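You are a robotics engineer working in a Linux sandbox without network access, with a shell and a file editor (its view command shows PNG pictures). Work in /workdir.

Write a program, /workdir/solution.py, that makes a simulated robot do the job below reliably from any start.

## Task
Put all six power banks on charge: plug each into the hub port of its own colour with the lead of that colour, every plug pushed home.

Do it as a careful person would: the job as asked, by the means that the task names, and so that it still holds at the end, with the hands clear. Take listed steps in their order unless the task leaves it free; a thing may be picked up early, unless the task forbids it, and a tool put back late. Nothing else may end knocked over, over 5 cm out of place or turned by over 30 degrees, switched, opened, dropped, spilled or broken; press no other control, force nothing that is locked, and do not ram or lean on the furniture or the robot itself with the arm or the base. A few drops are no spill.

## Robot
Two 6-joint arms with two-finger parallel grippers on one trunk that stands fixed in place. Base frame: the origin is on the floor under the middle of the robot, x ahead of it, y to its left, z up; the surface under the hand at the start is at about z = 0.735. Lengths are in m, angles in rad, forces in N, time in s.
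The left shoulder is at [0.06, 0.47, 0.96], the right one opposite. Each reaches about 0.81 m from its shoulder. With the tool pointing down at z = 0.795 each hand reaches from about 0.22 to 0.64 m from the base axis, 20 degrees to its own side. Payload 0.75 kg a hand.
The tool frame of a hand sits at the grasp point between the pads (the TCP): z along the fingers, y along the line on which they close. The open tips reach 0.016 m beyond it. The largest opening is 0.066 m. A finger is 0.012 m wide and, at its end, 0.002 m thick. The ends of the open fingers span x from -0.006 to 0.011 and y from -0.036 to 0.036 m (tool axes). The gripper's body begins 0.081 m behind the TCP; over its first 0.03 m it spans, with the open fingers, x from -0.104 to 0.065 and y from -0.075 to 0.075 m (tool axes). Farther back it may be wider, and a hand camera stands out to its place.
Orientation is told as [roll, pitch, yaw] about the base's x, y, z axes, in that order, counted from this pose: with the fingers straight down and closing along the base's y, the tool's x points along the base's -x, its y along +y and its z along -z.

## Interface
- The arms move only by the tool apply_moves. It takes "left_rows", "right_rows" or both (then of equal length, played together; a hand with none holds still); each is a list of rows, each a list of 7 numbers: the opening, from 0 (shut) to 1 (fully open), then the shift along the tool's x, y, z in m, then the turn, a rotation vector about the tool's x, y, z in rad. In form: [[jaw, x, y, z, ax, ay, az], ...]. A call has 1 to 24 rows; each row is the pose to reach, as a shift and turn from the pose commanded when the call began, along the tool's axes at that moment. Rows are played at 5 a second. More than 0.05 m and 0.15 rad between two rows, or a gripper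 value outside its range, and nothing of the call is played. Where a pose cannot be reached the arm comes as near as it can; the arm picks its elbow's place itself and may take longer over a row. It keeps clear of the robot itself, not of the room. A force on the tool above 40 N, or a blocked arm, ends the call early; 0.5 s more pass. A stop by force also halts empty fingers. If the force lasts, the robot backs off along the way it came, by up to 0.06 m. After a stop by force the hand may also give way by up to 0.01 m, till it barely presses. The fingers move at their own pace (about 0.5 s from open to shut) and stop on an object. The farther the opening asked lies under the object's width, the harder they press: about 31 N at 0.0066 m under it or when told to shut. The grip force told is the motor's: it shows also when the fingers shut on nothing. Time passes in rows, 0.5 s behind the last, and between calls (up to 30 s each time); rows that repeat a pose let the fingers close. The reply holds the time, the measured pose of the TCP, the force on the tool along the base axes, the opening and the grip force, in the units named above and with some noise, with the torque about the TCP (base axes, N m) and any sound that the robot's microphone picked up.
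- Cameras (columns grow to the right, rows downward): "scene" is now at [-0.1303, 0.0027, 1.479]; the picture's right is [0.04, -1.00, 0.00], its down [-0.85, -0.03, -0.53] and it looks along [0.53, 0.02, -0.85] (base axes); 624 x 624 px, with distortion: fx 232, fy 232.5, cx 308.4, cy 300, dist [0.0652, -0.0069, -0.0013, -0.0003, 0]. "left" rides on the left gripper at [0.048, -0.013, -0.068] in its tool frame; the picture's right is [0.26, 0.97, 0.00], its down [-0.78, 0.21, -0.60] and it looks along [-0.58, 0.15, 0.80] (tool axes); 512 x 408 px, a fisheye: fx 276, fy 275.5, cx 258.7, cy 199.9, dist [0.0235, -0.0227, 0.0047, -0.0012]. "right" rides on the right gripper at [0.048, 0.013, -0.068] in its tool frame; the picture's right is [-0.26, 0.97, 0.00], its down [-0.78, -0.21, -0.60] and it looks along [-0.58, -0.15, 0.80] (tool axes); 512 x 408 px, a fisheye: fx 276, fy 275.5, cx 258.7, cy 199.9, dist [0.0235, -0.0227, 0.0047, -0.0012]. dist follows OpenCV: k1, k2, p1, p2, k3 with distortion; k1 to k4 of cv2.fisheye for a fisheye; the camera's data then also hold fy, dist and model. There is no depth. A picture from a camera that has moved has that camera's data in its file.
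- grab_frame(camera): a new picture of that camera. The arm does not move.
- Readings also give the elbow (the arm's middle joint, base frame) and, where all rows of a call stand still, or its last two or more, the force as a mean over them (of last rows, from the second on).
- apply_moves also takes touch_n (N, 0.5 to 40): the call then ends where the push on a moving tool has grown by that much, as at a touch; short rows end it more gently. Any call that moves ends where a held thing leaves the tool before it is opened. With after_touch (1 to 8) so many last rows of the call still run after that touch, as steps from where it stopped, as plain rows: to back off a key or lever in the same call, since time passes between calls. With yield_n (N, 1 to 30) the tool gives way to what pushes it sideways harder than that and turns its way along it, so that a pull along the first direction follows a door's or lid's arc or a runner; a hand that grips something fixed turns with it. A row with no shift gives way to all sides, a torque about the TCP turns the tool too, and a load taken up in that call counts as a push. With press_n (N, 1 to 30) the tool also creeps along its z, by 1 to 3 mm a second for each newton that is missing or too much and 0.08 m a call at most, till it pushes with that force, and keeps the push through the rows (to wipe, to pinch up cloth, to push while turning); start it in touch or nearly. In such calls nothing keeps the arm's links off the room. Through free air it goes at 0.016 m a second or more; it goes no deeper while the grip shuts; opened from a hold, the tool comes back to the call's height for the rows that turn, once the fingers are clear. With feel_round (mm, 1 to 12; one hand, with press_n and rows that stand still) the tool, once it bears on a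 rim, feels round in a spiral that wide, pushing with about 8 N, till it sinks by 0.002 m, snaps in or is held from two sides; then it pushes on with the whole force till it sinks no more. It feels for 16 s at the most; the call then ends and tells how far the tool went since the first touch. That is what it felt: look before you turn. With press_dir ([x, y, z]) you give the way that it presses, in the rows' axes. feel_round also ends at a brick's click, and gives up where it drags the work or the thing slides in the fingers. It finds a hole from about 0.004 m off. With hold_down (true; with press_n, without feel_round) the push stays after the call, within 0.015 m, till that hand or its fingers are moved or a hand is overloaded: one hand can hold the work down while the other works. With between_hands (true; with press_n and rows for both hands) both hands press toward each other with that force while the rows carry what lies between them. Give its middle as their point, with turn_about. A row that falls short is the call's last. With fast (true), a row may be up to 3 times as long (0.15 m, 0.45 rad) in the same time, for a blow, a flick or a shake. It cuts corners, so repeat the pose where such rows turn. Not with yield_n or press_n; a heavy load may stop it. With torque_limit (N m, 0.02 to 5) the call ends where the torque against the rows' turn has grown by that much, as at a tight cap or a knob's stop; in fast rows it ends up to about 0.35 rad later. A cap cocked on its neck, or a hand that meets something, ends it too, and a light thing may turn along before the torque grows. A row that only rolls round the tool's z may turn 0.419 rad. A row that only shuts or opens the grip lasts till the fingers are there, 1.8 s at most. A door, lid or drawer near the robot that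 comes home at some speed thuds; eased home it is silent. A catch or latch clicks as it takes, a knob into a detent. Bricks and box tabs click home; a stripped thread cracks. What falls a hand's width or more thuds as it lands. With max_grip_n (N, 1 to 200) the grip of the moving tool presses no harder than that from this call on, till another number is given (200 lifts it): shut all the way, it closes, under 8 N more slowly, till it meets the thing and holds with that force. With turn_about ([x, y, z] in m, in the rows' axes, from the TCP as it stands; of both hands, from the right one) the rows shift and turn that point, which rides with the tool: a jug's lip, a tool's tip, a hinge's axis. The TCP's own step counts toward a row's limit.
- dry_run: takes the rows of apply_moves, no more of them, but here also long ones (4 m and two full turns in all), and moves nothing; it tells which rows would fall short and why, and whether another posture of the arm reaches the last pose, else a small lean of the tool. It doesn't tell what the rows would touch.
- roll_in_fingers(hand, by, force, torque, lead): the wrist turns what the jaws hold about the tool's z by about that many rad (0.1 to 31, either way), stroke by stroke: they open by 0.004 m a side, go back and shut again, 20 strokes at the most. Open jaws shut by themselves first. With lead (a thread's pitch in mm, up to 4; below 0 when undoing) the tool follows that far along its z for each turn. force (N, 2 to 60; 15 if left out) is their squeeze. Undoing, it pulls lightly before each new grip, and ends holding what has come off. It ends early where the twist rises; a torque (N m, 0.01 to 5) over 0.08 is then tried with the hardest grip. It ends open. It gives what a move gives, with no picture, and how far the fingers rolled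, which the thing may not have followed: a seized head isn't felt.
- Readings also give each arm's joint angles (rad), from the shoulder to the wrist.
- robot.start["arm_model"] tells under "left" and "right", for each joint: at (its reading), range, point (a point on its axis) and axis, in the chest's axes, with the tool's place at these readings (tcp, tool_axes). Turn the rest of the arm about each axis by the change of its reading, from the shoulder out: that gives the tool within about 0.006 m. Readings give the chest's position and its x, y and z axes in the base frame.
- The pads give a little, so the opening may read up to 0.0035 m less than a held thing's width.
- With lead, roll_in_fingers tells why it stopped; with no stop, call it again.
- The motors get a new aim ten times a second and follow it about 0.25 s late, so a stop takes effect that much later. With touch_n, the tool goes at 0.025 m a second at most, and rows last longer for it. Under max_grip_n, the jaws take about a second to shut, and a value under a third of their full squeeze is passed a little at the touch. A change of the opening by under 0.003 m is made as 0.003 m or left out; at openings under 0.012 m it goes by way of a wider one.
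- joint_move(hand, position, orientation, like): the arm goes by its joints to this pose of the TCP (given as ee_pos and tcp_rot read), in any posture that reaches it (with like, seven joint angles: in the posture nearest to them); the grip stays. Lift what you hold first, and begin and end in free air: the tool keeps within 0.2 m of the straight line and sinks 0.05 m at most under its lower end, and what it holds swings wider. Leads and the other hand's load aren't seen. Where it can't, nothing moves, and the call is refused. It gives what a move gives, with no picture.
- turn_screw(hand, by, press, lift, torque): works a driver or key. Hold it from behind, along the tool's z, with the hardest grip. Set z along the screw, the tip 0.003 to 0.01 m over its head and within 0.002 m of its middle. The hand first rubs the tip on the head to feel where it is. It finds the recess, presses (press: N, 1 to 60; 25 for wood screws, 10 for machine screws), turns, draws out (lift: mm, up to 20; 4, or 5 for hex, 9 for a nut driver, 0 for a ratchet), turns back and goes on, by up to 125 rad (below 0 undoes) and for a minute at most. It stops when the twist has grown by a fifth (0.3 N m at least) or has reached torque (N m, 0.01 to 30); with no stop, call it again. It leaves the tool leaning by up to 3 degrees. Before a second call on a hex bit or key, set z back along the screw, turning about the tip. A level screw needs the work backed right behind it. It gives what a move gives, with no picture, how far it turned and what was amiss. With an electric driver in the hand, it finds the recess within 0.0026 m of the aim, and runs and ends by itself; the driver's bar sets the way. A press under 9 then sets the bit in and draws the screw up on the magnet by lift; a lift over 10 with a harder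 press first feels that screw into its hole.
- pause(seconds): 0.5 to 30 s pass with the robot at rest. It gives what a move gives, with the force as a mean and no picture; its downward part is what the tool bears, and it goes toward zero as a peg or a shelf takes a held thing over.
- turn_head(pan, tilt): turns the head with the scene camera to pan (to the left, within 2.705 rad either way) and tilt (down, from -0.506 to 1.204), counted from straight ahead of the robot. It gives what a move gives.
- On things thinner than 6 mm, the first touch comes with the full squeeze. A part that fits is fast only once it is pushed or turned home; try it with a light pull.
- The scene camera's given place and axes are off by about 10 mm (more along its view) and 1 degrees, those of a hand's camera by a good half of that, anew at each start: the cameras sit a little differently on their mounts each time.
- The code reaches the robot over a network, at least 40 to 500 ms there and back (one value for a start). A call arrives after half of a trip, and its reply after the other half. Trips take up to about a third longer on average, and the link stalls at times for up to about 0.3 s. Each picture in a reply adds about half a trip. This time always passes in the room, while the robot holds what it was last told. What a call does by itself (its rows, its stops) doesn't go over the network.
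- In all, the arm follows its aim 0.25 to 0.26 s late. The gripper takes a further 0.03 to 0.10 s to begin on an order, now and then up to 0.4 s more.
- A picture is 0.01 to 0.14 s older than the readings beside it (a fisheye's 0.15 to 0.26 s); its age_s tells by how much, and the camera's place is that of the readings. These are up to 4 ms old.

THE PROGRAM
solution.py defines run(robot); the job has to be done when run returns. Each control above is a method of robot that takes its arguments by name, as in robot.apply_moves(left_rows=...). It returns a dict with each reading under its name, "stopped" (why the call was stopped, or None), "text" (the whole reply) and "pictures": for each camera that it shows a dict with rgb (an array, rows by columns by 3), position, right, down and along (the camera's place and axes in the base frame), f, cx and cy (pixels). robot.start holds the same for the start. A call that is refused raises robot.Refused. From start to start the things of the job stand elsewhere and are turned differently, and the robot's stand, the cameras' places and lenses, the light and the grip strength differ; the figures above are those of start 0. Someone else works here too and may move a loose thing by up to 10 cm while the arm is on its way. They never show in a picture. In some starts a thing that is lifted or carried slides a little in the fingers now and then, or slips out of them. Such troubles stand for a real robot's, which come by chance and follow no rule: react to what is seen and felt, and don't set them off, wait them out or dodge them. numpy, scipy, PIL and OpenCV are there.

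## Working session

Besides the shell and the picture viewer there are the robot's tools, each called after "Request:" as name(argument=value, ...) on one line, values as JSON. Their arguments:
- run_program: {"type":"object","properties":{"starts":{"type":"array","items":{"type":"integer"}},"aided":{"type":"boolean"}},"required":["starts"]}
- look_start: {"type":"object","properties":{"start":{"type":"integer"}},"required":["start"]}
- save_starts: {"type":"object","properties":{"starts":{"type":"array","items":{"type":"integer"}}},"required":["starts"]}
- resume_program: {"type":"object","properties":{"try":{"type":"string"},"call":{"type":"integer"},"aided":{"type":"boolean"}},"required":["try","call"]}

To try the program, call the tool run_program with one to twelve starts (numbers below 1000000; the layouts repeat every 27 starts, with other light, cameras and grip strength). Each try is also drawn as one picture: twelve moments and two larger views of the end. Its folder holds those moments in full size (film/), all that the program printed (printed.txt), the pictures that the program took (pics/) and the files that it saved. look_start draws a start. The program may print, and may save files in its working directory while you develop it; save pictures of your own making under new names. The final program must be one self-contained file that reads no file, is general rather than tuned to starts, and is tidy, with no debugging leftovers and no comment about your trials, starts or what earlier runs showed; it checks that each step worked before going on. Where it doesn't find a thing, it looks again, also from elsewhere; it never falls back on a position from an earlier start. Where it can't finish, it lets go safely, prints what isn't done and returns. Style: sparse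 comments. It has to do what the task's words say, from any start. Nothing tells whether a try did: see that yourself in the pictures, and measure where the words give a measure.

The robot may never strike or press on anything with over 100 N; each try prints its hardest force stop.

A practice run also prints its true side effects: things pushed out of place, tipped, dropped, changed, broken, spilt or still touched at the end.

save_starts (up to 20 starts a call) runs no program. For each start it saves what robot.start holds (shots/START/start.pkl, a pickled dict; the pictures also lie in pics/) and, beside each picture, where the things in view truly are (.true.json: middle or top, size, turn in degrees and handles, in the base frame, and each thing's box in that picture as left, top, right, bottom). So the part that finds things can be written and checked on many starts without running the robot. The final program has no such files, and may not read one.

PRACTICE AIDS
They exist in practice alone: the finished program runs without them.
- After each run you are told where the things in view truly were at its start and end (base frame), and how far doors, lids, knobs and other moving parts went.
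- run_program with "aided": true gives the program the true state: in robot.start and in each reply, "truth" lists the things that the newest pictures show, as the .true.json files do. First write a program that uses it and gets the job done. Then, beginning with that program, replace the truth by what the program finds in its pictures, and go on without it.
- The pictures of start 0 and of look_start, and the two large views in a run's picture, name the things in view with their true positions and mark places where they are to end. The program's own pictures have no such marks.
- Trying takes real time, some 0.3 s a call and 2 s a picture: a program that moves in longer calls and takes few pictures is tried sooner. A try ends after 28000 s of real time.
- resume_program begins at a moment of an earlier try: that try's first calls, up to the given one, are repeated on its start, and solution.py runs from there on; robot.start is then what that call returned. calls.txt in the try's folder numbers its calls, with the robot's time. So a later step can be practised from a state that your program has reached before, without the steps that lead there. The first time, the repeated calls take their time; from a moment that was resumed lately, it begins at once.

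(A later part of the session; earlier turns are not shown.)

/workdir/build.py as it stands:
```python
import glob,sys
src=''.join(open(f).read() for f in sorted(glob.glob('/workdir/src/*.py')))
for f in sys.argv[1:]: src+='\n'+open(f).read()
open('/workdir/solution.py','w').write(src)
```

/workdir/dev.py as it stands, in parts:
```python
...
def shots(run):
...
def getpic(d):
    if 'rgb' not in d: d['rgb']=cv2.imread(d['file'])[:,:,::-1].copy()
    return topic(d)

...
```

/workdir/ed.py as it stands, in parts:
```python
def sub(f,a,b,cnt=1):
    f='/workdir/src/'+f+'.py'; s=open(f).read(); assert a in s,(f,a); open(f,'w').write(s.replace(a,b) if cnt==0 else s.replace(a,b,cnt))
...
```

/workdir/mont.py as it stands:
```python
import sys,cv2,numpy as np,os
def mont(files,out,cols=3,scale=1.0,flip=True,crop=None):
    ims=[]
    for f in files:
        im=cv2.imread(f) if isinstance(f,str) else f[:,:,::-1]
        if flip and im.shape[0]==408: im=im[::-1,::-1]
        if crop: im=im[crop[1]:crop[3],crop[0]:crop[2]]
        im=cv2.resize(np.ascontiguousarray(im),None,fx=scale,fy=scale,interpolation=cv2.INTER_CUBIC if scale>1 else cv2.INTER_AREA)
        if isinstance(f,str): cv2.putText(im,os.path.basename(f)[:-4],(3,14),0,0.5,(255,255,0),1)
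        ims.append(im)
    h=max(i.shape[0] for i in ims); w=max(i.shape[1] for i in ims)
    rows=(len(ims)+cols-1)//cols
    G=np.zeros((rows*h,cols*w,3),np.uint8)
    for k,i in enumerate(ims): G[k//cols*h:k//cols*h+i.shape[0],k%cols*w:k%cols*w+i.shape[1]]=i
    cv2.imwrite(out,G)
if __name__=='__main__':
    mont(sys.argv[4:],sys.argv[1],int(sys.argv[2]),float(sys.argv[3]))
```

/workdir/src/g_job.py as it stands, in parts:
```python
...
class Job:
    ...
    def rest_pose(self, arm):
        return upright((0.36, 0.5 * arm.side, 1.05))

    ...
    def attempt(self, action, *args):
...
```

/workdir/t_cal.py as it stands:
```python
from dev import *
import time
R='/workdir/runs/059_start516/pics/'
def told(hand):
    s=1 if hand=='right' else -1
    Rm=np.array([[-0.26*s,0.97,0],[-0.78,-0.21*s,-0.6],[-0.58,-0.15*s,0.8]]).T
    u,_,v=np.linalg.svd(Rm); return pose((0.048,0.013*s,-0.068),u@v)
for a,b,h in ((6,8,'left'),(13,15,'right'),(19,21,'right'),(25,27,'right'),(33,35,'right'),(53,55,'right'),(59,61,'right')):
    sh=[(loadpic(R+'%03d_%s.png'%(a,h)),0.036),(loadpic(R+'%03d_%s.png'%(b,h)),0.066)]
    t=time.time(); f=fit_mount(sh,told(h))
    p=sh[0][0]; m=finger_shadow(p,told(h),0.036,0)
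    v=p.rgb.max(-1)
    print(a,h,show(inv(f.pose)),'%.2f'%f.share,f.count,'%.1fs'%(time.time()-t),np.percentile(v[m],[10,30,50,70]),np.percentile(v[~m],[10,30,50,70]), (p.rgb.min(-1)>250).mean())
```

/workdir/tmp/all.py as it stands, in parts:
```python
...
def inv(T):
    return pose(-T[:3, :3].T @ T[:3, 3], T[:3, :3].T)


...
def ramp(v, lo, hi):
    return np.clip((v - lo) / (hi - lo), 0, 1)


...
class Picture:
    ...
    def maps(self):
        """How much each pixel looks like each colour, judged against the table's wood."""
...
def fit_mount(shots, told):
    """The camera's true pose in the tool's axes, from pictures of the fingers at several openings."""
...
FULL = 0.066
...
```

```bash
cd /workdir; cat ed.py; python3 - <<'E'
from ed import sub
sub('b_hand','''def fit_mount(shots, told):
    """The camera's true pose in the tool's axes, from pictures of the fingers at several openings."""''','''def fit_mount(shots, told, level):
    """The camera's true pose in the tool's axes, from pictures at several openings of fingers darker than `level`."""''')
sub('b_hand','ramp(pic.rgb.max(-1), 110, 80)','ramp(pic.rgb.max(-1), 1.15 * level, 0.85 * level)')
sub('g_job','''            fit = fit_mount(shots, inv(arm.read) @ shots[-1][0].told)
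''','''            told = inv(arm.read) @ shots[-1][0].told
            fit = max((fit_mount(shots, told, level) for level in (95, 160, 55)), key=lambda fit: fit.merit)
''')
sub('g_job','''        for arm in self.arms:
            self.attempt(self.go, arm, self.rest_pose(arm), FULL)
''','''        for arm in self.arms:
            if self.station is not None:
                self.attempt(self.go, arm, self.rest_pose(arm), FULL)
''')
E
sed -i 's/f=fit_mount(sh,told(h))/fs=[fit_mount(sh,told(h),l) for l in (95,160,55)]; print([round(f.share,2) for f in fs]); f=max(fs,key=lambda f:f.merit)/' t_cal.py; python3 t_cal.py; sed -n 192,345p src/g_job.py
```

```text
def sub(f,a,b,cnt=1):
    f='/workdir/src/'+f+'.py'; s=open(f).read(); assert a in s,(f,a); open(f,'w').write(s.replace(a,b) if cnt==0 else s.replace(a,b,cnt))
def cut(f,a,b,new):
    f='/workdir/src/'+f+'.py'; s=open(f).read(); i=s.index(a); j=s.index(b,i) if b else len(s); open(f,'w').write(s[:i]+new+s[j:])
[1.0, 1.0, 0.17]
6 left [ 39.198 -13.782 -63.974] [-31.188 -23.716  72.731] 1.00 212 0.4s [19. 39. 54. 65.] [ 85.  175.7 240.  254. ] 0.00015318627450980392
[0.38, 0.93, 0.25]
13 right [ 38.752  14.365 -67.191] [-25.198 -33.672 100.649] 0.93 198 0.4s [ 35.  68.  79. 102.] [113. 254. 255. 255.] 0.3305041743259804
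[0.31, 1.0, 0.23]
19 right [ 39.045  14.384 -67.114] [-25.411 -33.847 100.597] 1.00 212 0.4s [39. 60. 73. 94.] [113. 254. 255. 255.] 0.40279373468137253
[0.41, 1.0, 0.25]
25 right [ 38.791  14.384 -67.267] [-25.205 -33.641 100.702] 1.00 211 0.4s [53. 60. 70. 86.] [134. 254. 255. 255.] 0.4354463465073529
[0.39, 0.95, 0.14]
33 right [ 38.652  14.468 -67.149] [-25.124 -33.697 100.708] 0.95 202 0.4s [32. 63. 73. 95.] [105. 254. 255. 255.] 0.22208180147058823
[0.41, 0.95, 0.2]
53 right [ 38.696  14.431 -67.255] [-25.147 -33.676 100.689] 0.95 201 0.4s [34. 66. 76. 99.] [109. 254. 255. 255.] 0.2803739659926471
[0.55, 1.0, 0.21]
59 right [ 39.057  14.424 -67.228] [-25.403 -33.863 100.597] 1.00 212 0.3s [36. 55. 67. 87.] [104. 254. 255. 255.] 0.2853573069852941

    def hide_hub(self, pic):
        for box in HUB:
            pic.hidden |= pic.outline(put(self.station, corners(np.maximum(box[0], (-1, -1, 0.004)), box[1])))
        self.hide_plugs(pic, self.station, self.room().plugs, 0.004)

    def anchor(self, pic):
        """Corrects a picture's camera pose by the hub, where enough of the hub is in view."""
        hidden = pic.hidden.copy()
        self.hide_plugs(pic, self.station, self.room().plugs, 0.002)
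        if pic.sees(pic.pixels(put(self.station, PORT_EDGES[:, :3]))).sum() > 40:
            fit = self.fit_station(pic, self.station, pose(pic.cam[:3, 3]), np.repeat((0.007, 0.03), 3), True)
            if fit.share > 0.7 and fit.count > 50:
                pic.cam = self.station @ inv(fit.pose) @ pic.cam
                SHOTS[-1]['cam'] = pic.cam  #D
        pic.hidden = hidden

    def view(self, spot, height, tag):
        """A picture of a place on the table, from above."""
        options = [(arm, upright((spot[0] - height * np.tan(tilt) + shift, spot[1], TABLE + height), 0, tilt))
                   for tilt, shift in ((0, 0), (-0.25, 0.02), (0.25, -0.01), (0.5, -0.02)) for arm in self.arms]
        costs = [max(arm.strain([T])[0], 0.6) + 0.01 * k + 0.05 * (arm.tool[2, 3] > 1) + (clearance([T], FULL, self.room())[0] < 0.015)
                 for k, (arm, T) in enumerate(options)]
        arm, T = options[np.argmin(costs)]
        self.travel(arm, eased(arm, T, 0), FULL)
        pic = shot(arm, tag)
        self.anchor(pic)
        return pic

    def glance(self, spot, height, colours):
        """Looks at a place and notes the loose plugs of these colours."""
        pic = self.view(spot, height, 'glance')
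        self.hide_hub(pic)
        for colour in colours:
            kinds = [kind for kind in (WIDE, NARROW) if (colour, kind) not in self.room().plugs]
            for at in thick_spots(pic, colour, np.add(spot[:2], (0.04, 0)), 0.2) if kinds else ():
                (score, X), kind = max(((plug_guess(pic, colour, kind, at), kind) for kind in kinds), key=lambda guess: guess[0][0])
                key, rank = (colour, kind), score - norm(X[:3, 3] - pic.cam[:3, 3])
                log('   saw', name(key), '%.2f' % score, X[:2, 3] * 1e3, '%.0f' % (heading(X) / DEG))  #D
                self.hint[colour] = max(self.hint.get(colour, (-1,)), (rank, *at))
                # A plug that stays lost is also tried where it shows only faintly.
                least = 0.4 if self.tugs[key] % 3 == 2 else 0.55
                if score > least and (key not in self.fresh or rank > self.seen[key].rank or rank > 0.55 and norm(X[:2, 3] - self.guess[key]) > 0.035):
                    self.seen[key] = Sighting(X, rank, min(crowding(pic, key, X, back) for back in (0.45, 0.7)))
                    self.guess[key] = X[:2, 3]
                    self.fresh.add(key)
        return pic

    def viewpoints(self):
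        y, near = self.station[1, 3], max(self.edge + 0.08, 0.31)
        side = [(near, 0.2), (near, 0.42), (near + 0.14, 0.45), (near + 0.28, 0.46), (near + 0.28, 0.3), (near + 0.14, 0.28)]
        return [np.array([x, y + sign * dy]) for sign in (1, -1) for x, dy in side] + [np.array([near, y])]

    def clear_view(self, key):
        return key in self.fresh and self.seen[key].rank > 0.5

    def survey(self):
        for spot in self.viewpoints():
            colours = {key[0] for key in KEYS if key not in self.home and not self.clear_view(key)}
            own = {colour for colour in colours if (colour < 3) == (spot[1] > self.station[1, 3])}
            if own:
                self.glance(spot, 0.17, own)

    def locate(self, keys):
        """Looks for a lead's loose plugs where the first of them should be, and then all over the table."""
        key = keys[0]
        self.fresh -= set(keys)
        self.hint.pop(key[0], None)
        guess = self.guess.get(key, put(self.station, (0, 0.3 if key[0] < 3 else -0.3, 0))[:2])
        spots = sorted(self.viewpoints(), key=lambda spot: norm(spot - guess))
        if len(keys) == 1:
            spots = [spot for spot in spots if norm(spot - (self.station @ port(mate(key)))[:2, 3]) < CORD + 0.05]
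        spots, done = [guess - (0.025, 0)] + spots, []
        while spots and not self.clear_view(key) and (len(done) < 4 or not self.fresh & set(keys)):
            rank, *at = self.hint.get(key[0], (0, 0, 0))
            closer = [at + np.array(shift) for shift in ((-0.015, 0), (-0.04, 0.035), (-0.04, -0.035)) if rank > 0.15]
            closer = [spot for spot in closer if all(norm(spot - other) > 0.025 for other in done)]
            done.append(closer[0] if closer else spots.pop(0))
            self.glance(done[-1], 0.14 if closer or len(done) == 1 else 0.17, {key[0]})
        for key in set(keys) - self.fresh:
            self.seen.pop(key, None)

    # ------------------------------------------------------------ choosing the next step

    def loose(self, colour):
        """A lead's plugs that aren't home, the left one first, so that the other stays on the side that is still free."""
        def cost(key):
            if key not in self.seen:
                return 1
            here, there = (put(inv(self.station) @ self.seen.get(k, self.seen[key]).pose, -0.02 * EX) for k in (key, mate(key)))
            return 0.25 * (here[1] < there[1]) + 0.1 * self.fails[key] + 0.07 * self.tips[key] * on_side(self.seen[key].pose)
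        return sorted((key for key in KEYS if key[0] == colour and key not in self.home), key=cost)

    def queue(self):
        """The unfinished leads from left to right; one that gives much trouble waits till the others are done."""
        return sorted((colour for colour in range(6) if self.loose(colour) and self.tries[colour] < 36),
                      key=lambda colour: self.snags[colour] // 6 + self.tries[colour] // 22)

    def unplugged(self):
        """The leads that lie on the table with both ends."""
        return [colour for colour in range(6) if all(key[0] != colour for key in self.room().plugs)]

    def footprint(self, colour):
        """Points on the table where a lead lies."""
        keys, plugs = [(colour, WIDE), (colour, NARROW)], self.room().plugs
        if plugs >= set(keys):
            return put(self.station, lattice((-0.13, PORT_Y[colour] - 0.06, 0), (0, PORT_Y[colour] + 0.01, 0), 0.015))
        poses = [self.station @ port(key) if key in plugs else self.seen[key].pose for key in keys if key in plugs or key in self.seen]
        length = 0.04 if colour in self.lines else HAIRPIN
        return np.vstack([put(X, np.outer(np.arange(0.01, -length, -0.01), EX)) for X in poses] + [self.lines.get(colour, np.zeros((0, 3)))])

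    def taken(self, colour):
        return np.vstack([np.full((1, 3), 9.0)] + [self.footprint(other) for other in range(6) if other != colour])

    def movable(self):
        return [colour for colour in self.unplugged() if self.moves[colour] < MOVES - 3]

    def comes_near(self, colour, line):
        """Whether a lead may touch this line; one that hasn't been found may lie anywhere."""
        points = self.footprint(colour)
        return not len(points) or KDTree(line).query(points)[0].min() < (0.02 if colour in self.lines else 0.05)

    def in_lane(self, colour):
        """The other loose leads that lie where this one is to go."""
        gaps = {other: box_gap(put(inv(self.station), self.footprint(other)) * (1, 1, 0), *lane(colour)) for other in self.movable()}
        return [other for other in gaps if other != colour and (gaps[other] < 0.002).any()]

    def neat(self, colour):
        """Whether both plugs of a lead lie flat, side by side and free, and not to the left of their berth."""
        keys = self.loose(colour)
        if not self.fresh >= set(keys):
            return False
        left, right = (inv(self.station) @ self.seen[key].pose for key in keys)
        flat_out = all(abs(heading(X)) < 1.45 and not on_side(X) for X in (left, right)) and (inv(right) @ left)[1, 3] > 0.02
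        return flat_out and left[1, 3] < berth(colour)[1] + 0.06 and all(self.seen[key].crowd < 0.08 for key in keys)

    def off_berth(self, colour, X):
        return norm((inv(self.station) @ X)[:2, 3] - berth(colour))

    def berthed(self, colour):
        return self.neat(colour) and self.off_berth(colour, self.seen[self.loose(colour)[0]].pose) < 0.07

    def plan(self, key):
        """A plug on its side is tipped over as it is put down, each time the other way round if both ways are open."""
        X, room, taken = self.seen[key].pose, self.room(), self.taken(key[0])
        if mate(key) in self.seen and mate(key) not in room.plugs:
            taken = np.r_[taken, put(self.seen[mate(key)].pose, PLUG_POINTS)]
        relay = lambda roll: plan_relay(self.arms, key, X, room, taken, self.laid[key], roll)
        if on_side(X):
            roll = TIP_OVER * (-1) ** self.tips[key]
            return relay(roll) or relay(-roll)
        direct = plan_direct(self.arms, key, X, room)
        cost = direct.cost + 2.2 * askew(X) if direct else np.inf
        other = relay(0) if cost > 1.2 + 1.5 * len(self.laid[key]) else None
```

```bash
cd /workdir; python3 build.py xlib.py; python3 lint.py; cat xlib.py
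```

```text
undefined {}
unused ['run', 'SCENE']
set only []
no attr []


import pickle, traceback
np.set_printoptions(suppress=True,linewidth=250,precision=1)
PLAYS=[]; CALLS=[0]; SHOTS=[]; LIMIT=[24]; SCENE=False; JOB=[None]
def log(*a): print(*a)
class Rec:
    def __init__(s,r): s.r=r; s.start=r.start; s.Refused=r.Refused
    def __getattr__(s,name):
        f=getattr(s.r,name)
        def g(**kw):
            CALLS[0]+=1; return f(**kw)
        return g
def show(T): return '%s %s'%(T[:3,3]*1e3,rotvec(T)/DEG)
def shot(a,tag,margin=2):
    p=a.look(margin); j=JOB[0]
    SHOTS.append(dict(tag=tag,n=CALLS[0],hand=a.hand,cam=p.cam,tool=a.tool,read=a.read,mount=a.mount,width=a.width,lens=(p.f,p.c,p.k),S=j.station,home=set(j.home),offered=set(j.offered),told=p.told))
    print('[%d]'%CALLS[0],end='')
    return p
def txt(a): return [l for l in a.reply['text'].split('\n') if not l.startswith(('left_','right_','chest','head','time','left j','right j'))]
_play=Arm.play
def play(self,aims,jaw=None,**how):
    try: _play(self,aims,jaw,**how)
    finally:
        r=self.reply; h=self.hand
        PLAYS.append(dict(n=CALLS[0],hand=h,aim=self.aim,read=self.read,q=self.q,lag=self.lag,force=self.force,ft=r[h+'_ft_force'],torque=r[h+'_torque'],J=self.forward(self.q)[1],raw=r[h+'_joint angles'],text=txt(self),last=aims[-3:],keys=[k for k in r if 'mean' in k]))
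Arm.play=play
def run(robot):
    job=JOB[0]=Job(Rec(robot))
    try: job.work(); job.finish()
    except Exception: traceback.print_exc(file=__import__('sys').stdout)
    finally:
        pickle.dump(SHOTS,open('shots.pkl','wb')); pickle.dump(PLAYS,open('plays.pkl','wb'))
        print(' '*2300); print('RESULT',len(job.home),'home; tries',sum(job.tries.values()),'missing',' '.join(COLOURS[k[0]][0]+'WN'[k[1]] for k in KEYS if k not in job.home))
```

Request:
run_program(starts=[516])

```text
start 516: the program ran to its end; ended at 2244 s after 1417 calls; force stops 0; side effects: none; picture: runs/060_start516/film.png
truly, at the start (base frame, m): short red lead middle [0.284, 0.246, 0.737]; wide red plug middle [0.367, 0.267, 0.739], turned -90.0 degrees; narrow red plug middle [0.368, 0.227, 0.739], turned -90.0 degrees; short yellow lead middle [0.354, 0.155, 0.737]; wide yellow plug middle [0.433, 0.188, 0.739], turned -81.0 degrees; narrow yellow plug middle [0.44, 0.148, 0.739], turned -81.0 degrees; short green lead middle [0.272, 0.315, 0.737]; wide green plug middle [0.341, 0.365, 0.739], turned -68.0 degrees; narrow green plug middle [0.357, 0.328, 0.739], turned -68.0 degrees; short blue lead middle [0.437, -0.429, 0.737]; wide blue plug middle [0.52, -0.413, 0.739], turned -93.0 degrees; narrow blue plug middle [0.519, -0.453, 0.739], turned -93.0 degrees; short pink lead middle [0.288, -0.473, 0.737]; wide pink plug middle [0.373, -0.476, 0.739], turned -106.0 degrees; narrow pink plug middle [0.363, -0.514, 0.739], turned -106.0 degrees; short white lead middle [0.242, -0.24, 0.737]
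truly, at the end (base frame, m): short red lead middle [0.372, 0.052, 0.779]; wide red plug middle [0.428, 0.075, 0.763], turned -101.0 degrees; narrow red plug middle [0.473, 0.038, 0.808], turned -100.0 degrees; short yellow lead middle [0.362, -0.003, 0.78]; wide yellow plug middle [0.418, 0.02, 0.763], turned -101.0 degrees; narrow yellow plug middle [0.463, -0.017, 0.808], turned -100.0 degrees; short green lead middle [0.357, -0.056, 0.765]; wide green plug middle [0.407, -0.035, 0.763], turned -101.0 degrees; narrow green plug middle [0.453, -0.072, 0.808], turned -101.0 degrees; short blue lead middle [0.345, -0.12, 0.772]; wide blue plug middle [0.397, -0.091, 0.763], turned -100.0 degrees; narrow blue plug middle [0.442, -0.127, 0.808], turned -100.0 degrees; short pink lead middle [0.351, -0.161, 0.796]; wide pink plug middle [0.278, -0.214, 0.747], turned -49.0 degrees; narrow pink plug middle [0.433, -0.182, 0.808], turned -100.0 degrees; short white lead middle [0.322, -0.222, 0.776]
1409][1411][1413][1415]  cord from mate 12 [[0.024, -0.102, 0.069], [-0.001, -0.103, 0.064], [-0.024, -0.111, 0.063]]
found no grip on the pink cord; trying again
                                                                                                                                                                                                                                                                                                                                                                                                                                                                                                                                                                                                                                                                                                                                                                                                                                                                                                                                                                                                                                                                                                                                                                                                                                                                      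                                                                                                                                                                                                                                                                                                                                                                                                                                                                                                                                                                                                                                                                                                                                                                                                                                                                                                                                                                                                                                                                                                                      
RESULT 11 home; tries 36 missing pW
```

```bash
cd /workdir; python3 summ.py 060_start516 | cut -c1-200 | head -120
```

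```text
== 060_start516
 !! [26] EDGE [200. 200.]
 L52T  !! [57] NOTE draw wide red plug 0.20 0.00 [29.4  6.2] bend [238.8 258.5 737. ]
 !! [57] NOTE draw narrow red plug 0.11 0.00 [29.8 -3.2] bend [238.8 258.5 737. ]
[57] rN c0.11 l 0.12 RELAY: m1 n1 o.90 STEP rN
 L54T  !! [75] NOTE draw wide red plug 0.04 0.00 [40.2 20.1] bend [257.1 230.6 737. ]
 !! [75] NOTE draw narrow red plug 0.20 0.00 [59.  11.1] bend [257.1 230.6 737. ]
[75] rW c0.04 l 0.0 RELAY: m.99 n.99 o.89 STEP rW
 L55T  !! [93] NOTE draw wide red plug 1.30 0.00 [59.8  5.1] bend [269.7 299.8 737. ]
 !! [93] NOTE draw narrow red plug 0.12 0.00 [ 56.6 -20. ] bend [269.7 299.8 737. ]
[93] rN c0.12 l 0.12 RELAY: m1 n1 o.90 STEP rN
 L54T [111] FERRY red left 27 [-50 64] -0 -7,-13 0.97 width 2.3 STEP rW
 L55T [135] rW c0.00 l 0.45: m1 n.77 o.76 al2 push<14.0,12.2>* seat(57,0.95,0.1) HOME rW
[178] rN c0.01 l 0.45: m1 n.83 o.90 al3 push<16.0,8.3>* seat(46,0.92,0.4) HOME rN
 L55T  !! [221] NOTE draw wide yellow plug 0.06 0.00 [28.5  9.3] bend [299.6 141.9 737. ]
 !! [221] NOTE draw narrow yellow plug 0.30 0.00 [43.  13.2] bend [299.6 141.9 737. ]
[221] yW c0.06 l 0.35 RELAY: m.99 n.93 o.80 STEP yW
 L54T [238] FERRY yellow left 26 [-65 23] -0 0,17 0.96 width 2.0 STEP yW
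 L55T [266] yW c0.00 l 0.45: m1 n.86 o.69 al2 push<16.0,10.5>* seat(59,0.97,0.5) HOME yW
[308] yN c0.33 l 0.55: m.98 n.85 o.74 al2 push<16.0,8.2>* seat(44,0.92,0.8) HOME yN
 L54T  !! [348] NOTE draw wide green plug 0.33 0.00 [49.9 33.3] bend [232.1 310.3 737. ]
 !! [348] NOTE draw narrow green plug 0.18 0.00 [43.3 12.4] bend [232.1 310.3 737. ]
[348] gN c0.18 l 0.0 RELAY: m.99 n.97 o.97 STEP gN
 L55T [366] FERRY green left 28 [-50 -33] -0 -5,-17 0.98 width 2.0 STEP gW
 L56T [395] gW c0.00 r 0.45: m1 n.78 o.75 al6 push<16.0,10.8>* seat(61,1.00,0.2) HOME gW
[439] gN c0.00 r 0.45: m.97 n.75 o.64 al3 push<16.0,9.1>* seat(50,1.00,0.8) HOME gN
 L3F  L2F  L3F  L3F [482] bW c0.32 r 0.25: m1 n.99 o.87 SLID SLID al5 push<16.0,8.5>* seat(65,1.00,0.3) HOME bW
[525] bN c0.00 r 0.45: m.88 n.71 !! [529] something is in the way of the right hand
 seat(49,0.94,-0.1) seat(51,0.98,-0.1) seat(60,0.92,0.1)[544] bN c0.00 r 0.45: m.86 n.70 !! [548] something is in the way of the right hand
 seat(59,0.98,-0.1) seat(49,0.94,0.1) seat(61,0.94,0.1) !! [570] could not follow the blue cord
 seat(61,1.00,0.) seat(51,0.98,0.) seat(60,0.92,0.2)[578] bN c0.03 r 0.45: m.93 n.91 o.74 !! [586] missed the narrow blue plug
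 seat(56,0.95,-0.1) seat(51,0.98,0.2) seat(62,0.95,0.1)[600] bN c0.52 r 0.0 RELAY: m.98[602] bN c0.01 r 0.45: m.93 n.81 o.72 al3 push<16.0,8.2>* seat(44,0.88,0.3) HOME bN
 L7F [777] pN c1.16 r 0.12: m.88 n.82 o.93 al2 push<9.5,2.4> al7 push<9.5,1.7> al5 push<14.0,3.7>* seat(43,0.81,-1.1) HOME pN
[866] pW c0.19 r 0.35: m.90[868] pW c0.68 r 0.0 RELAY: m.49 !! [870] the wide pink plug is not where it was
 seat(61,0.94,0.) seat(52,1.00,-0.4) seat(47,0.90,-0.1) !! [901] could not follow the pink cord
 seat(64,0.98,0.1) seat(52,1.00,-0.7) seat(48,0.92,-0.2) !! [925] could not follow the pink cord
 seat(63,0.97,0.1) seat(52,1.00,-0.4) seat(49,0.94,-0.1)[939] pW c0.19 r 0.35: m.82[941] pW c0.68 r 0.0 RELAY: m.45 !! [943] the wide pink plug is not where it was
 seat(62,0.97,0.) seat(51,0.98,0.3) seat(48,0.92,-0.2)[960] pW c0.08 r 0.35: m.89[962] pW c0.67 r 0.0 RELAY: m.43 !! [964] the wide pink plug is not where it was
 seat(64,1.00,0.1) seat(50,0.96,-0.6) seat(48,0.92,0.1) !! [991] could not follow the pink cord
 seat(64,1.00,0.) seat(47,0.92,-0.8)[1065] wN c0.00 r 0.45: m.77 n.69 o.17 !! [1074] missed the narrow white plug
 L54F  !! [1111] NOTE draw narrow white plug 0.71 0.11 [ 52.6 -28.9] bend [ 196.  -248.1  737. ]
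[1111] wN c0.71 r 0.45 RELAY: m.25 !! [1113] the narrow white plug is not where it was
 L54F  L54F  L54T [1122] wW c0.00 r 0.45: m.79 n.76 o.66 SLID al5 push<22.0,0.7> al2 push<22.0,3.5> al3 push<18.0,11.>* seat(51,0.80,-1.2) HOME wW
 seat(56,0.85,-0.2)[1236] TUG wN right 21 SHORT ["right hand out of reach, approached as far as the arm can: row !! [1238] the right hand was stopped
 seat(47,0.90,-0.) seat(43,0.73,-0.1)[1260] wN c0.00 r 0.45: m.88 n.76 o.60 SLID SLID al6 push<16.0,7.3>* seat(35,0.65,0.9) HOME wN
 seat(47,0.90,0.1) !! [1331] found no grip on the pink cord
 seat(62,0.95,0.1) seat(50,0.96,-0.1) seat(57,0.84,-0.1) seat(46,0.88,-0.9) seat(47,0.92,0.) !! [1359] found no grip on the pink cord
 seat(63,0.98,-0.) seat(52,1.00,0.2) seat(56,0.85,-0.5) seat(44,0.83,-1.4) seat(48,0.94,0.3) !! [1387] found no grip on the pink cord
 seat(63,0.97,0.) seat(49,0.94,-1.5) seat(57,0.86,-0.5) seat(41,0.77,-1.2) seat(47,0.90,0.) !! [1415] found no grip on the pink cord
RESULT 11 home; tries 36 missing pW
```

View /workdir/runs/060_start516/film.png

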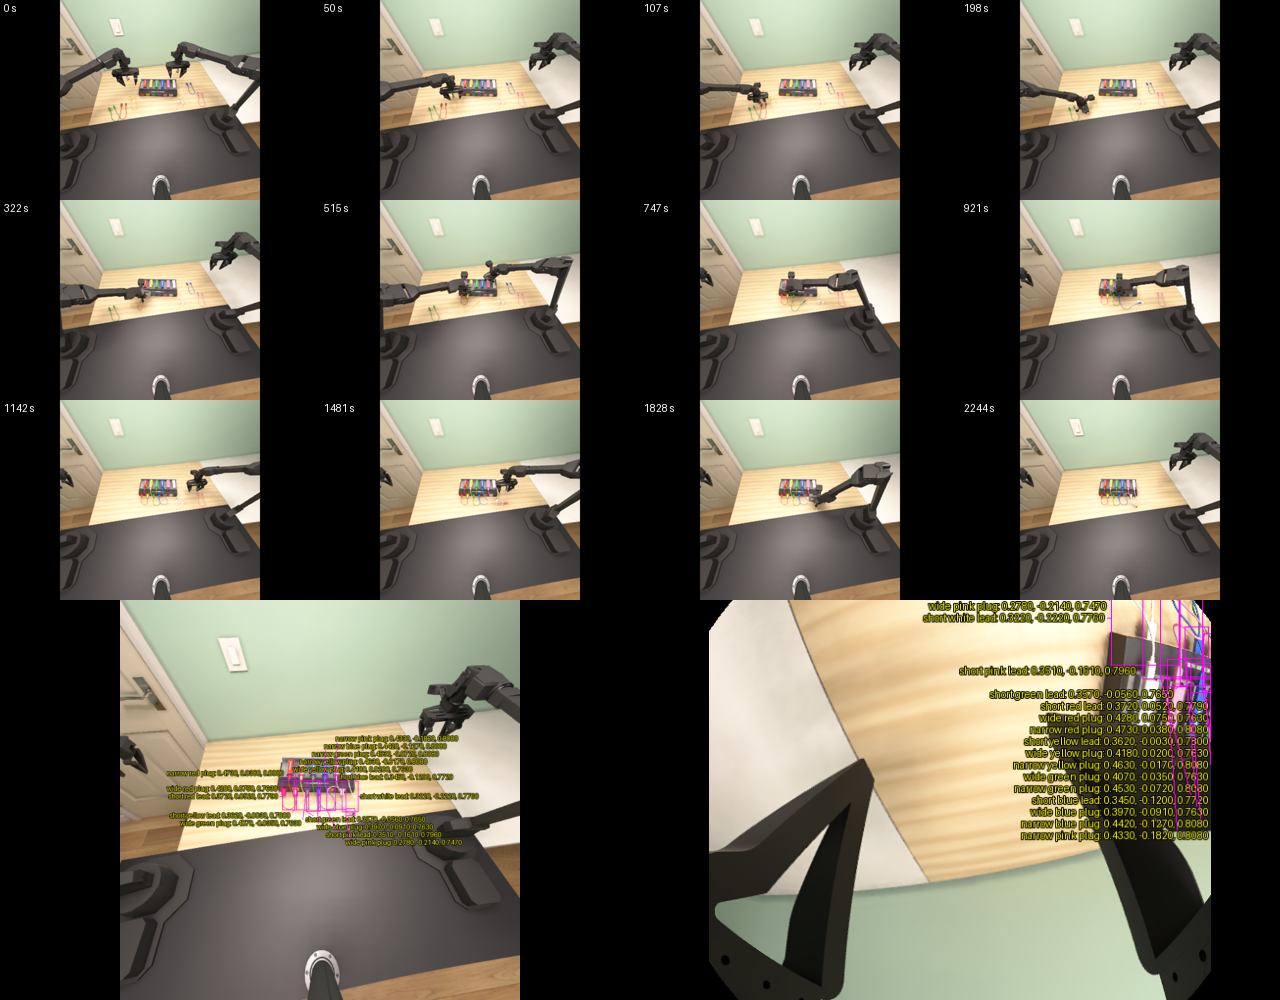

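```bash
cd /workdir; cat t_v.py; python3 - <<'E'
from dev import *
S=shots('060_start516')
print([(n,d['tag'],d['hand'][0]) for n,d in S.items() if 440<n<490 or 640<n<790 or 855<n<872])
E
cat src/c_tplug.py
```

```text
from dev import *
S=shots(sys.argv[1]); ns=[int(a) for a in sys.argv[2:]]
sheet(S,ns,'tmp/a.png',3,0.85)
[(441, 'mid', 'r'), (443, 'near', 'r'), (448, 'open', 'r'), (451, 'entry', 'r'), (453, 'down', 'r'), (455, 'al0', 'r'), (457, 'al1', 'r'), (459, 'al2', 'r'), (472, 'seat', 'r'), (474, 'glance', 'r'), (476, 'glance', 'r'), (478, 'glance', 'r'), (480, 'glance', 'r'), (482, 'glance', 'r'), (484, 'mid', 'r'), (486, 'near', 'r'), (641, 'glance', 'r'), (643, 'glance', 'r'), (645, 'glance', 'r'), (647, 'glance', 'r'), (649, 'glance', 'r'), (651, 'glance', 'r'), (653, 'glance', 'r'), (655, 'glance', 'r'), (657, 'glance', 'r'), (659, 'glance', 'r'), (661, 'glance', 'r'), (663, 'glance', 'r'), (665, 'glance', 'r'), (667, 'glance', 'r'), (670, 'glance', 'l'), (672, 'glance', 'l'), (674, 'glance', 'l'), (676, 'glance', 'l'), (678, 'glance', 'l'), (680, 'glance', 'l'), (683, 'glance', 'r'), (685, 'glance', 'r'), (687, 'glance', 'r'), (689, 'glance', 'r'), (691, 'glance', 'r'), (693, 'glance', 'r'), (695, 'glance', 'r'), (697, 'glance', 'r'), (699, 'glance', 'r'), (701, 'glance', 'r'), (703, 'glance', 'r'), (705, 'glance', 'r'), (707, 'glance', 'r'), (709, 'glance', 'r'), (711, 'glance', 'r'), (713, 'glance', 'r'), (716, 'glance', 'l'), (718, 'glance', 'l'), (720, 'glance', 'l'), (722, 'glance', 'l'), (724, 'glance', 'l'), (726, 'glance', 'l'), (729, 'glance', 'r'), (731, 'glance', 'r'), (733, 'glance', 'r'), (735, 'glance', 'r'), (737, 'glance', 'r'), (739, 'glance', 'r'), (741, 'glance', 'r'), (743, 'glance', 'r'), (745, 'glance', 'r'), (747, 'glance', 'r'), (749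, 'glance', 'r'), (751, 'glance', 'r'), (753, 'glance', 'r'), (755, 'glance', 'r'), (758, 'glance', 'l'), (760, 'glance', 'l'), (762, 'glance', 'l'), (764, 'glance', 'l'), (766, 'glance', 'l'), (768, 'glance', 'l'), (771, 'glance', 'r'), (773, 'glance', 'r'), (775, 'glance', 'r'), (777, 'glance', 'r'), (779, 'mid', 'r'), (781, 'near', 'r'), (785, 'open', 'r'), (789, 'entry', 'r'), (857, 'seat', 'r'), (860, 'glance', 'r'), (862, 'glance', 'r'), (864, 'glance', 'r'), (866, 'glance', 'r'), (868, 'mid', 'r'), (870, 'mid', 'r')]


# ---------------------------------------------------------------- the plugs
# A plug's frame: in the middle of the face that the blade stands on, x along the blade, z out of a broad side.

WIDE, NARROW = 0, 1
BODY = np.array([(0.028, 0.016, 0.008), (0.024, 0.012, 0.008)])
BLADE = np.array([(0.0088, 0.0124, 0.0044), (0.0064, 0.0084, 0.0025)])
BOOT = [0.008, 0.0032, 0.00225]
ROUND = 0.0012
PLUG_TINTS = np.r_[TINTS[:WHITE], [[-0.5, 0.1, 1.2]]]


def name(key):
    return f"{('wide', 'narrow')[key[1]]} {COLOURS[key[0]]} plug"


def mate(key):
    return key[0], 1 - key[1]


def port(key):
    colour, kind = key
    return pose((0, PORT_Y[colour], PORT_Z) if kind == WIDE else (BANK_X, BANK_Y[colour], BANK_Z))


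def plug_edges(kind, colour, M, lit=False, bare=True):
    eye, E, tint = inv(M)[:3, 3], Edges(), PLUG_TINTS[colour]
    body, blade = BODY[kind], BLADE[kind]
    E.add_box(eye, body * (-1, -0.5, -0.5), body * (0, 0.5, 0.5), ROUND, 0.0015, tint, 1, lit=lit)
    if bare:
        E.add_box(eye, blade * (0, -0.5, -0.5), blade * (1, 0.5, 0.5), 0.0003, 0.0015, (0, 0, 0), 2)
    for side in (1, -1):
        out = side * np.cross(EX, eye) / (norm(eye[1:]) + 1e-9)
        E.add(-(body[0] + 0.001) * EX + BOOT[1] * out, -(body[0] + BOOT[0]) * EX + BOOT[2] * out, 6, out, tint * (not lit), 3)
    E = E.array()
    # Drop points that lie in front of another part of the plug, or behind it.
    ray = E[:, :3] - eye
    line = E[:, None, :3] + (ray / np.linalg.norm(ray, axis=1, keepdims=True))[:, None] * np.linspace(-0.03, 0.03, 61)[:, None]
    x, y, z = line[..., 0], abs(line[..., 1]), abs(line[..., 2])
    pad = 0.0006
    in_body = ((x < pad) & (x > -body[0] - pad) & (y < body[1] / 2 + pad) & (z < body[2] / 2 + pad)).any(1)
    in_boot = ((x < -body[0]) & (x > -body[0] - 2 * BOOT[0]) & (np.hypot(y, z) < BOOT[1] + pad)).any(1)
    return E[np.where(E[:, 12] == 1, ~in_boot, ~in_body)]


def lying(x, y, yaw, kind, edgewise=False):
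    """A plug on the table, flat or on its side, with the middle of its body at x, y."""
    return flat(x, y, TABLE + BODY[kind][2 - edgewise] / 2, yaw) @ twist((BODY[kind][0] / 2, 0, 0, edgewise * np.pi / 2, 0, 0))


def on_side(X):
    return bool(abs(X[2, 1]) > 0.8)


def askew(X):
    return bool(abs(X[2, 1]) > 0.35)


def righted(X):
    """A plug's frame, rolled so that z comes out of the side that lies uppermost."""
    return X @ pose(R=rot(-np.pi / 2 * round(np.arctan2(X[2, 1], X[2, 2]) / np.pi * 2 if on_side(X) else 2 * (X[2, 2] < 0)) * EX))


def girth(X, kind):
    return BODY[kind][1 + on_side(X)]


def plug_probes(kind, colour, M, gap):
    """Points that must show the plug's colour (+1) and points that must not (-1), with weights."""
    E = plug_edges(kind, colour, M)
    rim = E[E[:, 12] != 2]
    core = [(-t * BODY[kind][0], 0, 0) for t in (0.3, 0.5, 0.7)] + [(-BODY[kind][0] - t * BOOT[0], 0, 0) for t in (0.3, 0.6, 0.9, 1.2)]
    on, off = np.r_[rim[:, :3] - gap * rim[:, 6:9], np.repeat(core, 3, 0)], rim[:, :3] + gap * rim[:, 6:9]
    return np.r_[on, off], np.r_[np.full(len(on), 1 / len(on)), np.full(len(off), -1 / len(off))]


def colour_score(pic, image, P, weights):
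    uv = pic.pixels(P)
    shade = cv2.remap(image, uv[..., 0].astype(np.float32), uv[..., 1].astype(np.float32), cv2.INTER_LINEAR)
    return np.where(pic.sees(uv), shade, 0.5 - 0.15 * np.sign(weights)) @ weights


def nudged(pic, key, X):
    """A plug's pose, shifted along the table to where its colour fits it best."""
    P, weights = plug_probes(key[1], key[0], inv(pic.cam) @ X, 0.001)
    grid = np.array([(a, b, 0) for a, b in product(np.linspace(-0.008, 0.008, 17), repeat=2)])
    scores = colour_score(pic, pic.maps[key[0]], put(X, P) + grid[:, None], weights) - 5 * np.linalg.norm(grid, axis=1)
    return moved(X, grid[scores.argmax()])


def thick_spots(pic, colour, centre, radius):
    """Places on the table where the colour lies thicker than a cord."""
    cell = 0.001
    xs, ys = (np.arange(c - radius, c + radius, cell) for c in centre[:2])
    top, seen = pic.from_above(pic.maps[colour], xs, ys, TABLE + 0.005)
    top = top * seen
    fill = cv2.GaussianBlur(cv2.blur(top, (11, 11)), (0, 0), 3)
    broad = cv2.dilate(cv2.blur(top, (35, 35)), np.ones((25, 25))) > 0.9
    spots = []
    for i, j in sorted(np.argwhere((fill > 0.45) & ~broad & (fill == cv2.dilate(fill, np.ones((15, 15))))), key=lambda p: -fill[p[0], p[1]]):
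        spot = np.array([xs[i], ys[j]])
        if all(norm(spot - other) > 0.012 for other in spots):
            spots.append(spot)
    return spots[:5]


def plug_guess(pic, colour, kind, spot):
    """The score and the pose on the table that best explain the colour near a spot."""
    def tried(x, y, yaw, span, edgewise):
        X = lying(x, y, yaw, kind, edgewise)
        P, weights = plug_probes(kind, colour, inv(pic.cam) @ X, 0.0013)
        grid = np.array([(a, b, 0) for a in np.linspace(-span, span, 7) for b in np.linspace(-span, span, 7)])
        scores = colour_score(pic, pic.maps[colour], put(X, P) + grid[:, None], weights) - 0.13 * edgewise
        k = scores.argmax()
        return scores[k], x + grid[k, 0], y + grid[k, 1], yaw, edgewise

    def best(edgewise):
        rough = sorted((tried(*spot, yaw, 0.0048, edgewise) for yaw in np.arange(0, 360, 15) * DEG), reverse=True)
        return max(tried(x, y, yaw + d * DEG, 0.0018, edgewise) for _, x, y, yaw, _ in rough[:3] for d in (-5, 0, 5))

    level = best(False)
    score, x, y, yaw, edgewise = level if level[0] > 0.85 else max(level, best(True))
    return score, lying(x, y, yaw, kind, edgewise)


def fit_plug(pic, key, X, sigma, starts=(), seated=False):
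    """The best fit from each of the starts, and from a little nearer and farther along the line of sight."""
    colour, kind = key
    views = [(pic, pic.cam, lambda M: plug_edges(kind, colour, M, colour == WHITE, not seated))]
    pivot = X if seated else X @ pose(-0.6 * BODY[kind][0] * EX)
    fit = lambda start: Fit(views, X, pivot, np.array(sigma), (5, 3, 2, 1.5), start=start, groups=3, grow=0.25)
    best = max(map(fit, starts or [X]), key=lambda fit: fit.merit)
    ray = best.pose[:3, 3] - pic.cam[:3, 3]
    others = [fit(pose(t * ray) @ best.pose) for t in (-0.04, 0.04)] if best.share < 0.9 else []
    return max([best] + others, key=lambda fit: fit.merit)


def refind_plug(pic, key, X):
    """The fit of a plug on the table near the pose X; its cord may hold it rolled."""
    colour, kind = key
    guesses = [X] + [plug_guess(pic, colour, kind, at)[1] for at in thick_spots(pic, colour, put(X, -0.012 * EX), 0.035)]
    guesses = [lying(*put(G, -BODY[kind][0] / 2 * EX)[:2], heading(G), kind) for G in guesses if abs(wrap(heading(G) - heading(X))) < 0.3]
    merit = lambda fit: fit.merit
    level = max((fit_plug(pic, key, G, (0.004, 0.004, 0.006, 0.05, 0.07, 0.08), [G @ pose(-t * EX) for t in (0, 0.004, 0.008)]) for G in guesses), key=merit)
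    if level.share > 0.85:
        return level
    rolls = [twist((x, 0, 0.003, roll, 0, 0)) for x in (0, -0.004) for roll in (-1.1, -0.7, -0.35, 0.35, 0.7, 1.1, 1.57)]
    rolled = max((fit_plug(pic, key, G, (0.004, 0.004, 0.006, 0.7, 0.12, 0.1), [G @ roll for roll in rolls]) for G in guesses), key=merit)
    return rolled if rolled.merit > level.merit + 6 else level
```

```bash
cd /workdir; python3 t_v.py 060_start516 641 643 777 779 781 866 868 870 1065
```

```text
(no output)
```

View /workdir/tmp/a.png

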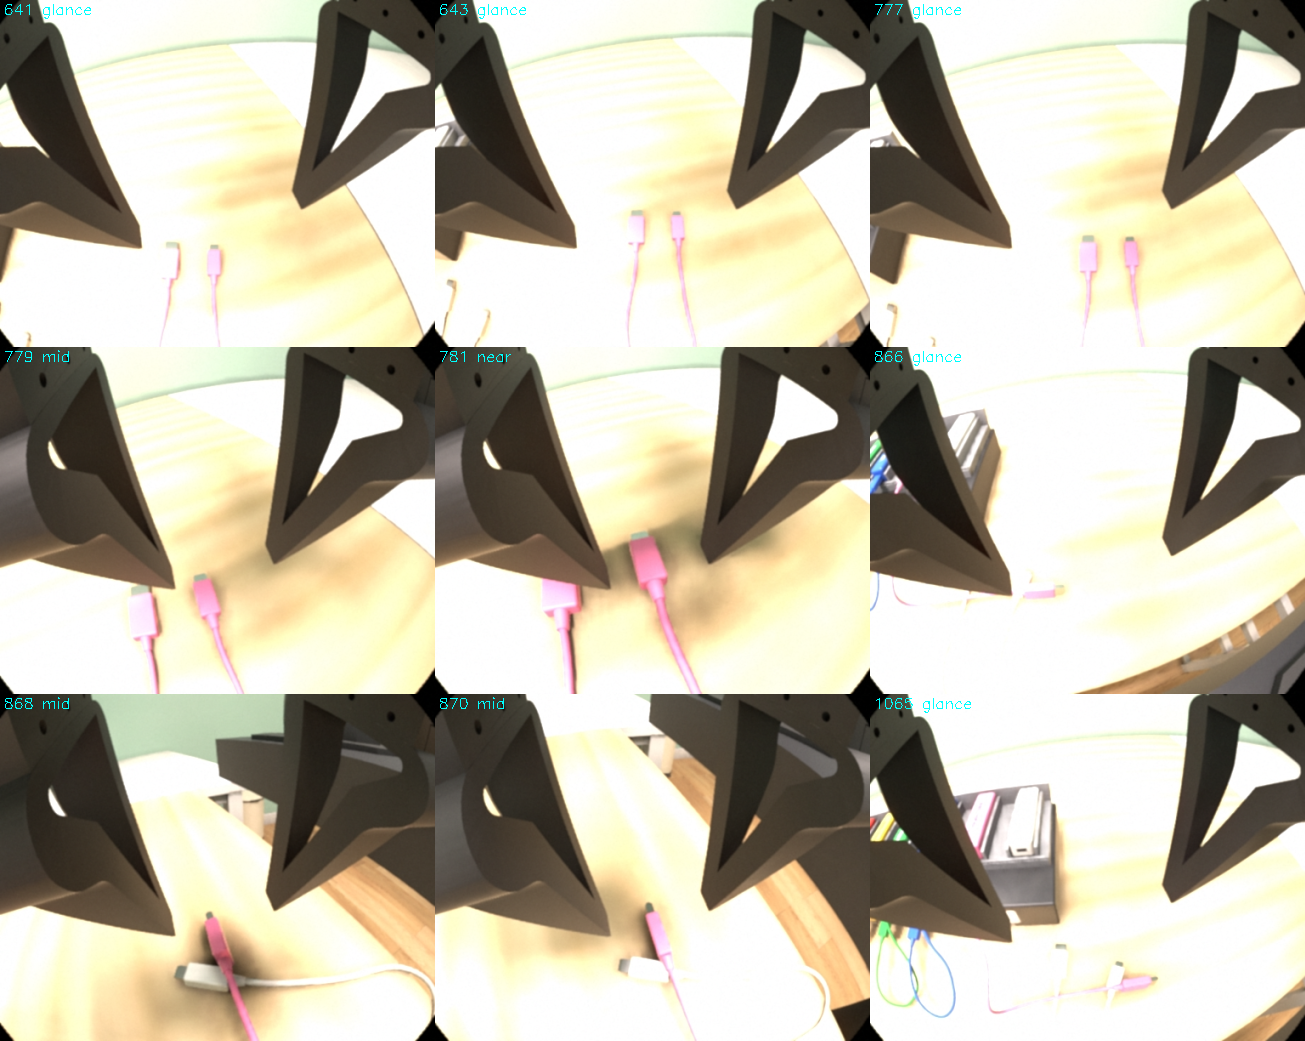

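```bash
cd /workdir; cat > t_pk.py <<'E'
from dev import *
S=shots('060_start516')
ims=[]
for n in (641,643,777,866,1065,474):
    p=getpic(S[n]); rgb=cv2.GaussianBlur(p.rgb,(0,0),0.7)
    d=rgb[...,2]-rgb[...,1]
    a=[p.rgb.astype(np.uint8)]+[np.repeat((255*m).astype(np.uint8)[...,None],3,2) for m in (p.maps[4],ramp(d,0,20)*(rgb[...,0]>245),p.maps[5],p.maps[3])]
    ims+=[np.ascontiguousarray(x[:200,60:380]) for x in a]
mont(ims,'tmp/a.png',5,0.9,flip=False)
p=getpic(S[641]); print(p.rgb[95:125:4,290:330:3].astype(int).reshape(8,-1))
E
python3 t_pk.py
```

```text
[[255 255 244 254 255 233 255 254 216 244 208 167 238 167 179 255 253 255 255 255 255 253 253 253 253 253 253 254 255 255 255 255 255 255 255 255 255 255 255 254 254 255]
 [255 255 242 254 255 232 255 255 217 247 207 170 242 176 190 255 254 255 254 253 254 255 255 255 255 255 255 255 255 254 255 255 255 255 255 255 255 255 255 255 255 255]
 [254 254 240 254 254 233 255 255 218 253 209 170 247 189 203 255 255 255 255 255 255 255 255 255 255 255 255 255 255 255 255 255 255 254 255 252 255 255 253 254 254 255]
 [255 255 244 253 253 231 255 255 218 254 210 174 255 214 230 255 254 254 255 255 255 254 253 253 255 255 255 254 255 255 255 255 255 254 254 249 254 254 250 255 255 255]
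 [253 253 236 255 255 232 255 255 219 252 218 182 255 227 240 255 254 255 255 255 255 255 255 255 254 255 255 255 255 255 255 255 255 255 255 253 254 255 254 254 254 254]
 [254 254 237 255 255 234 255 255 223 255 235 189 223 185 166 252 241 236 251 245 239 251 245 239 251 245 240 255 253 247 255 255 252 255 255 248 254 254 252 255 255 253]
 [252 253 241 254 254 236 255 255 230 255 252 203 207 185 148 219 224 199 216 224 200 218 226 202 220 226 201 255 255 226 255 255 241 255 255 247 255 253 254 255 255 255]
 [255 255 246 255 255 244 254 254 236 255 255 224 255 255 213 250 251 216 244 246 215 241 244 214 240 243 215 254 255 234 255 254 250 255 255 255 255 255 254 255 255 255]]
```

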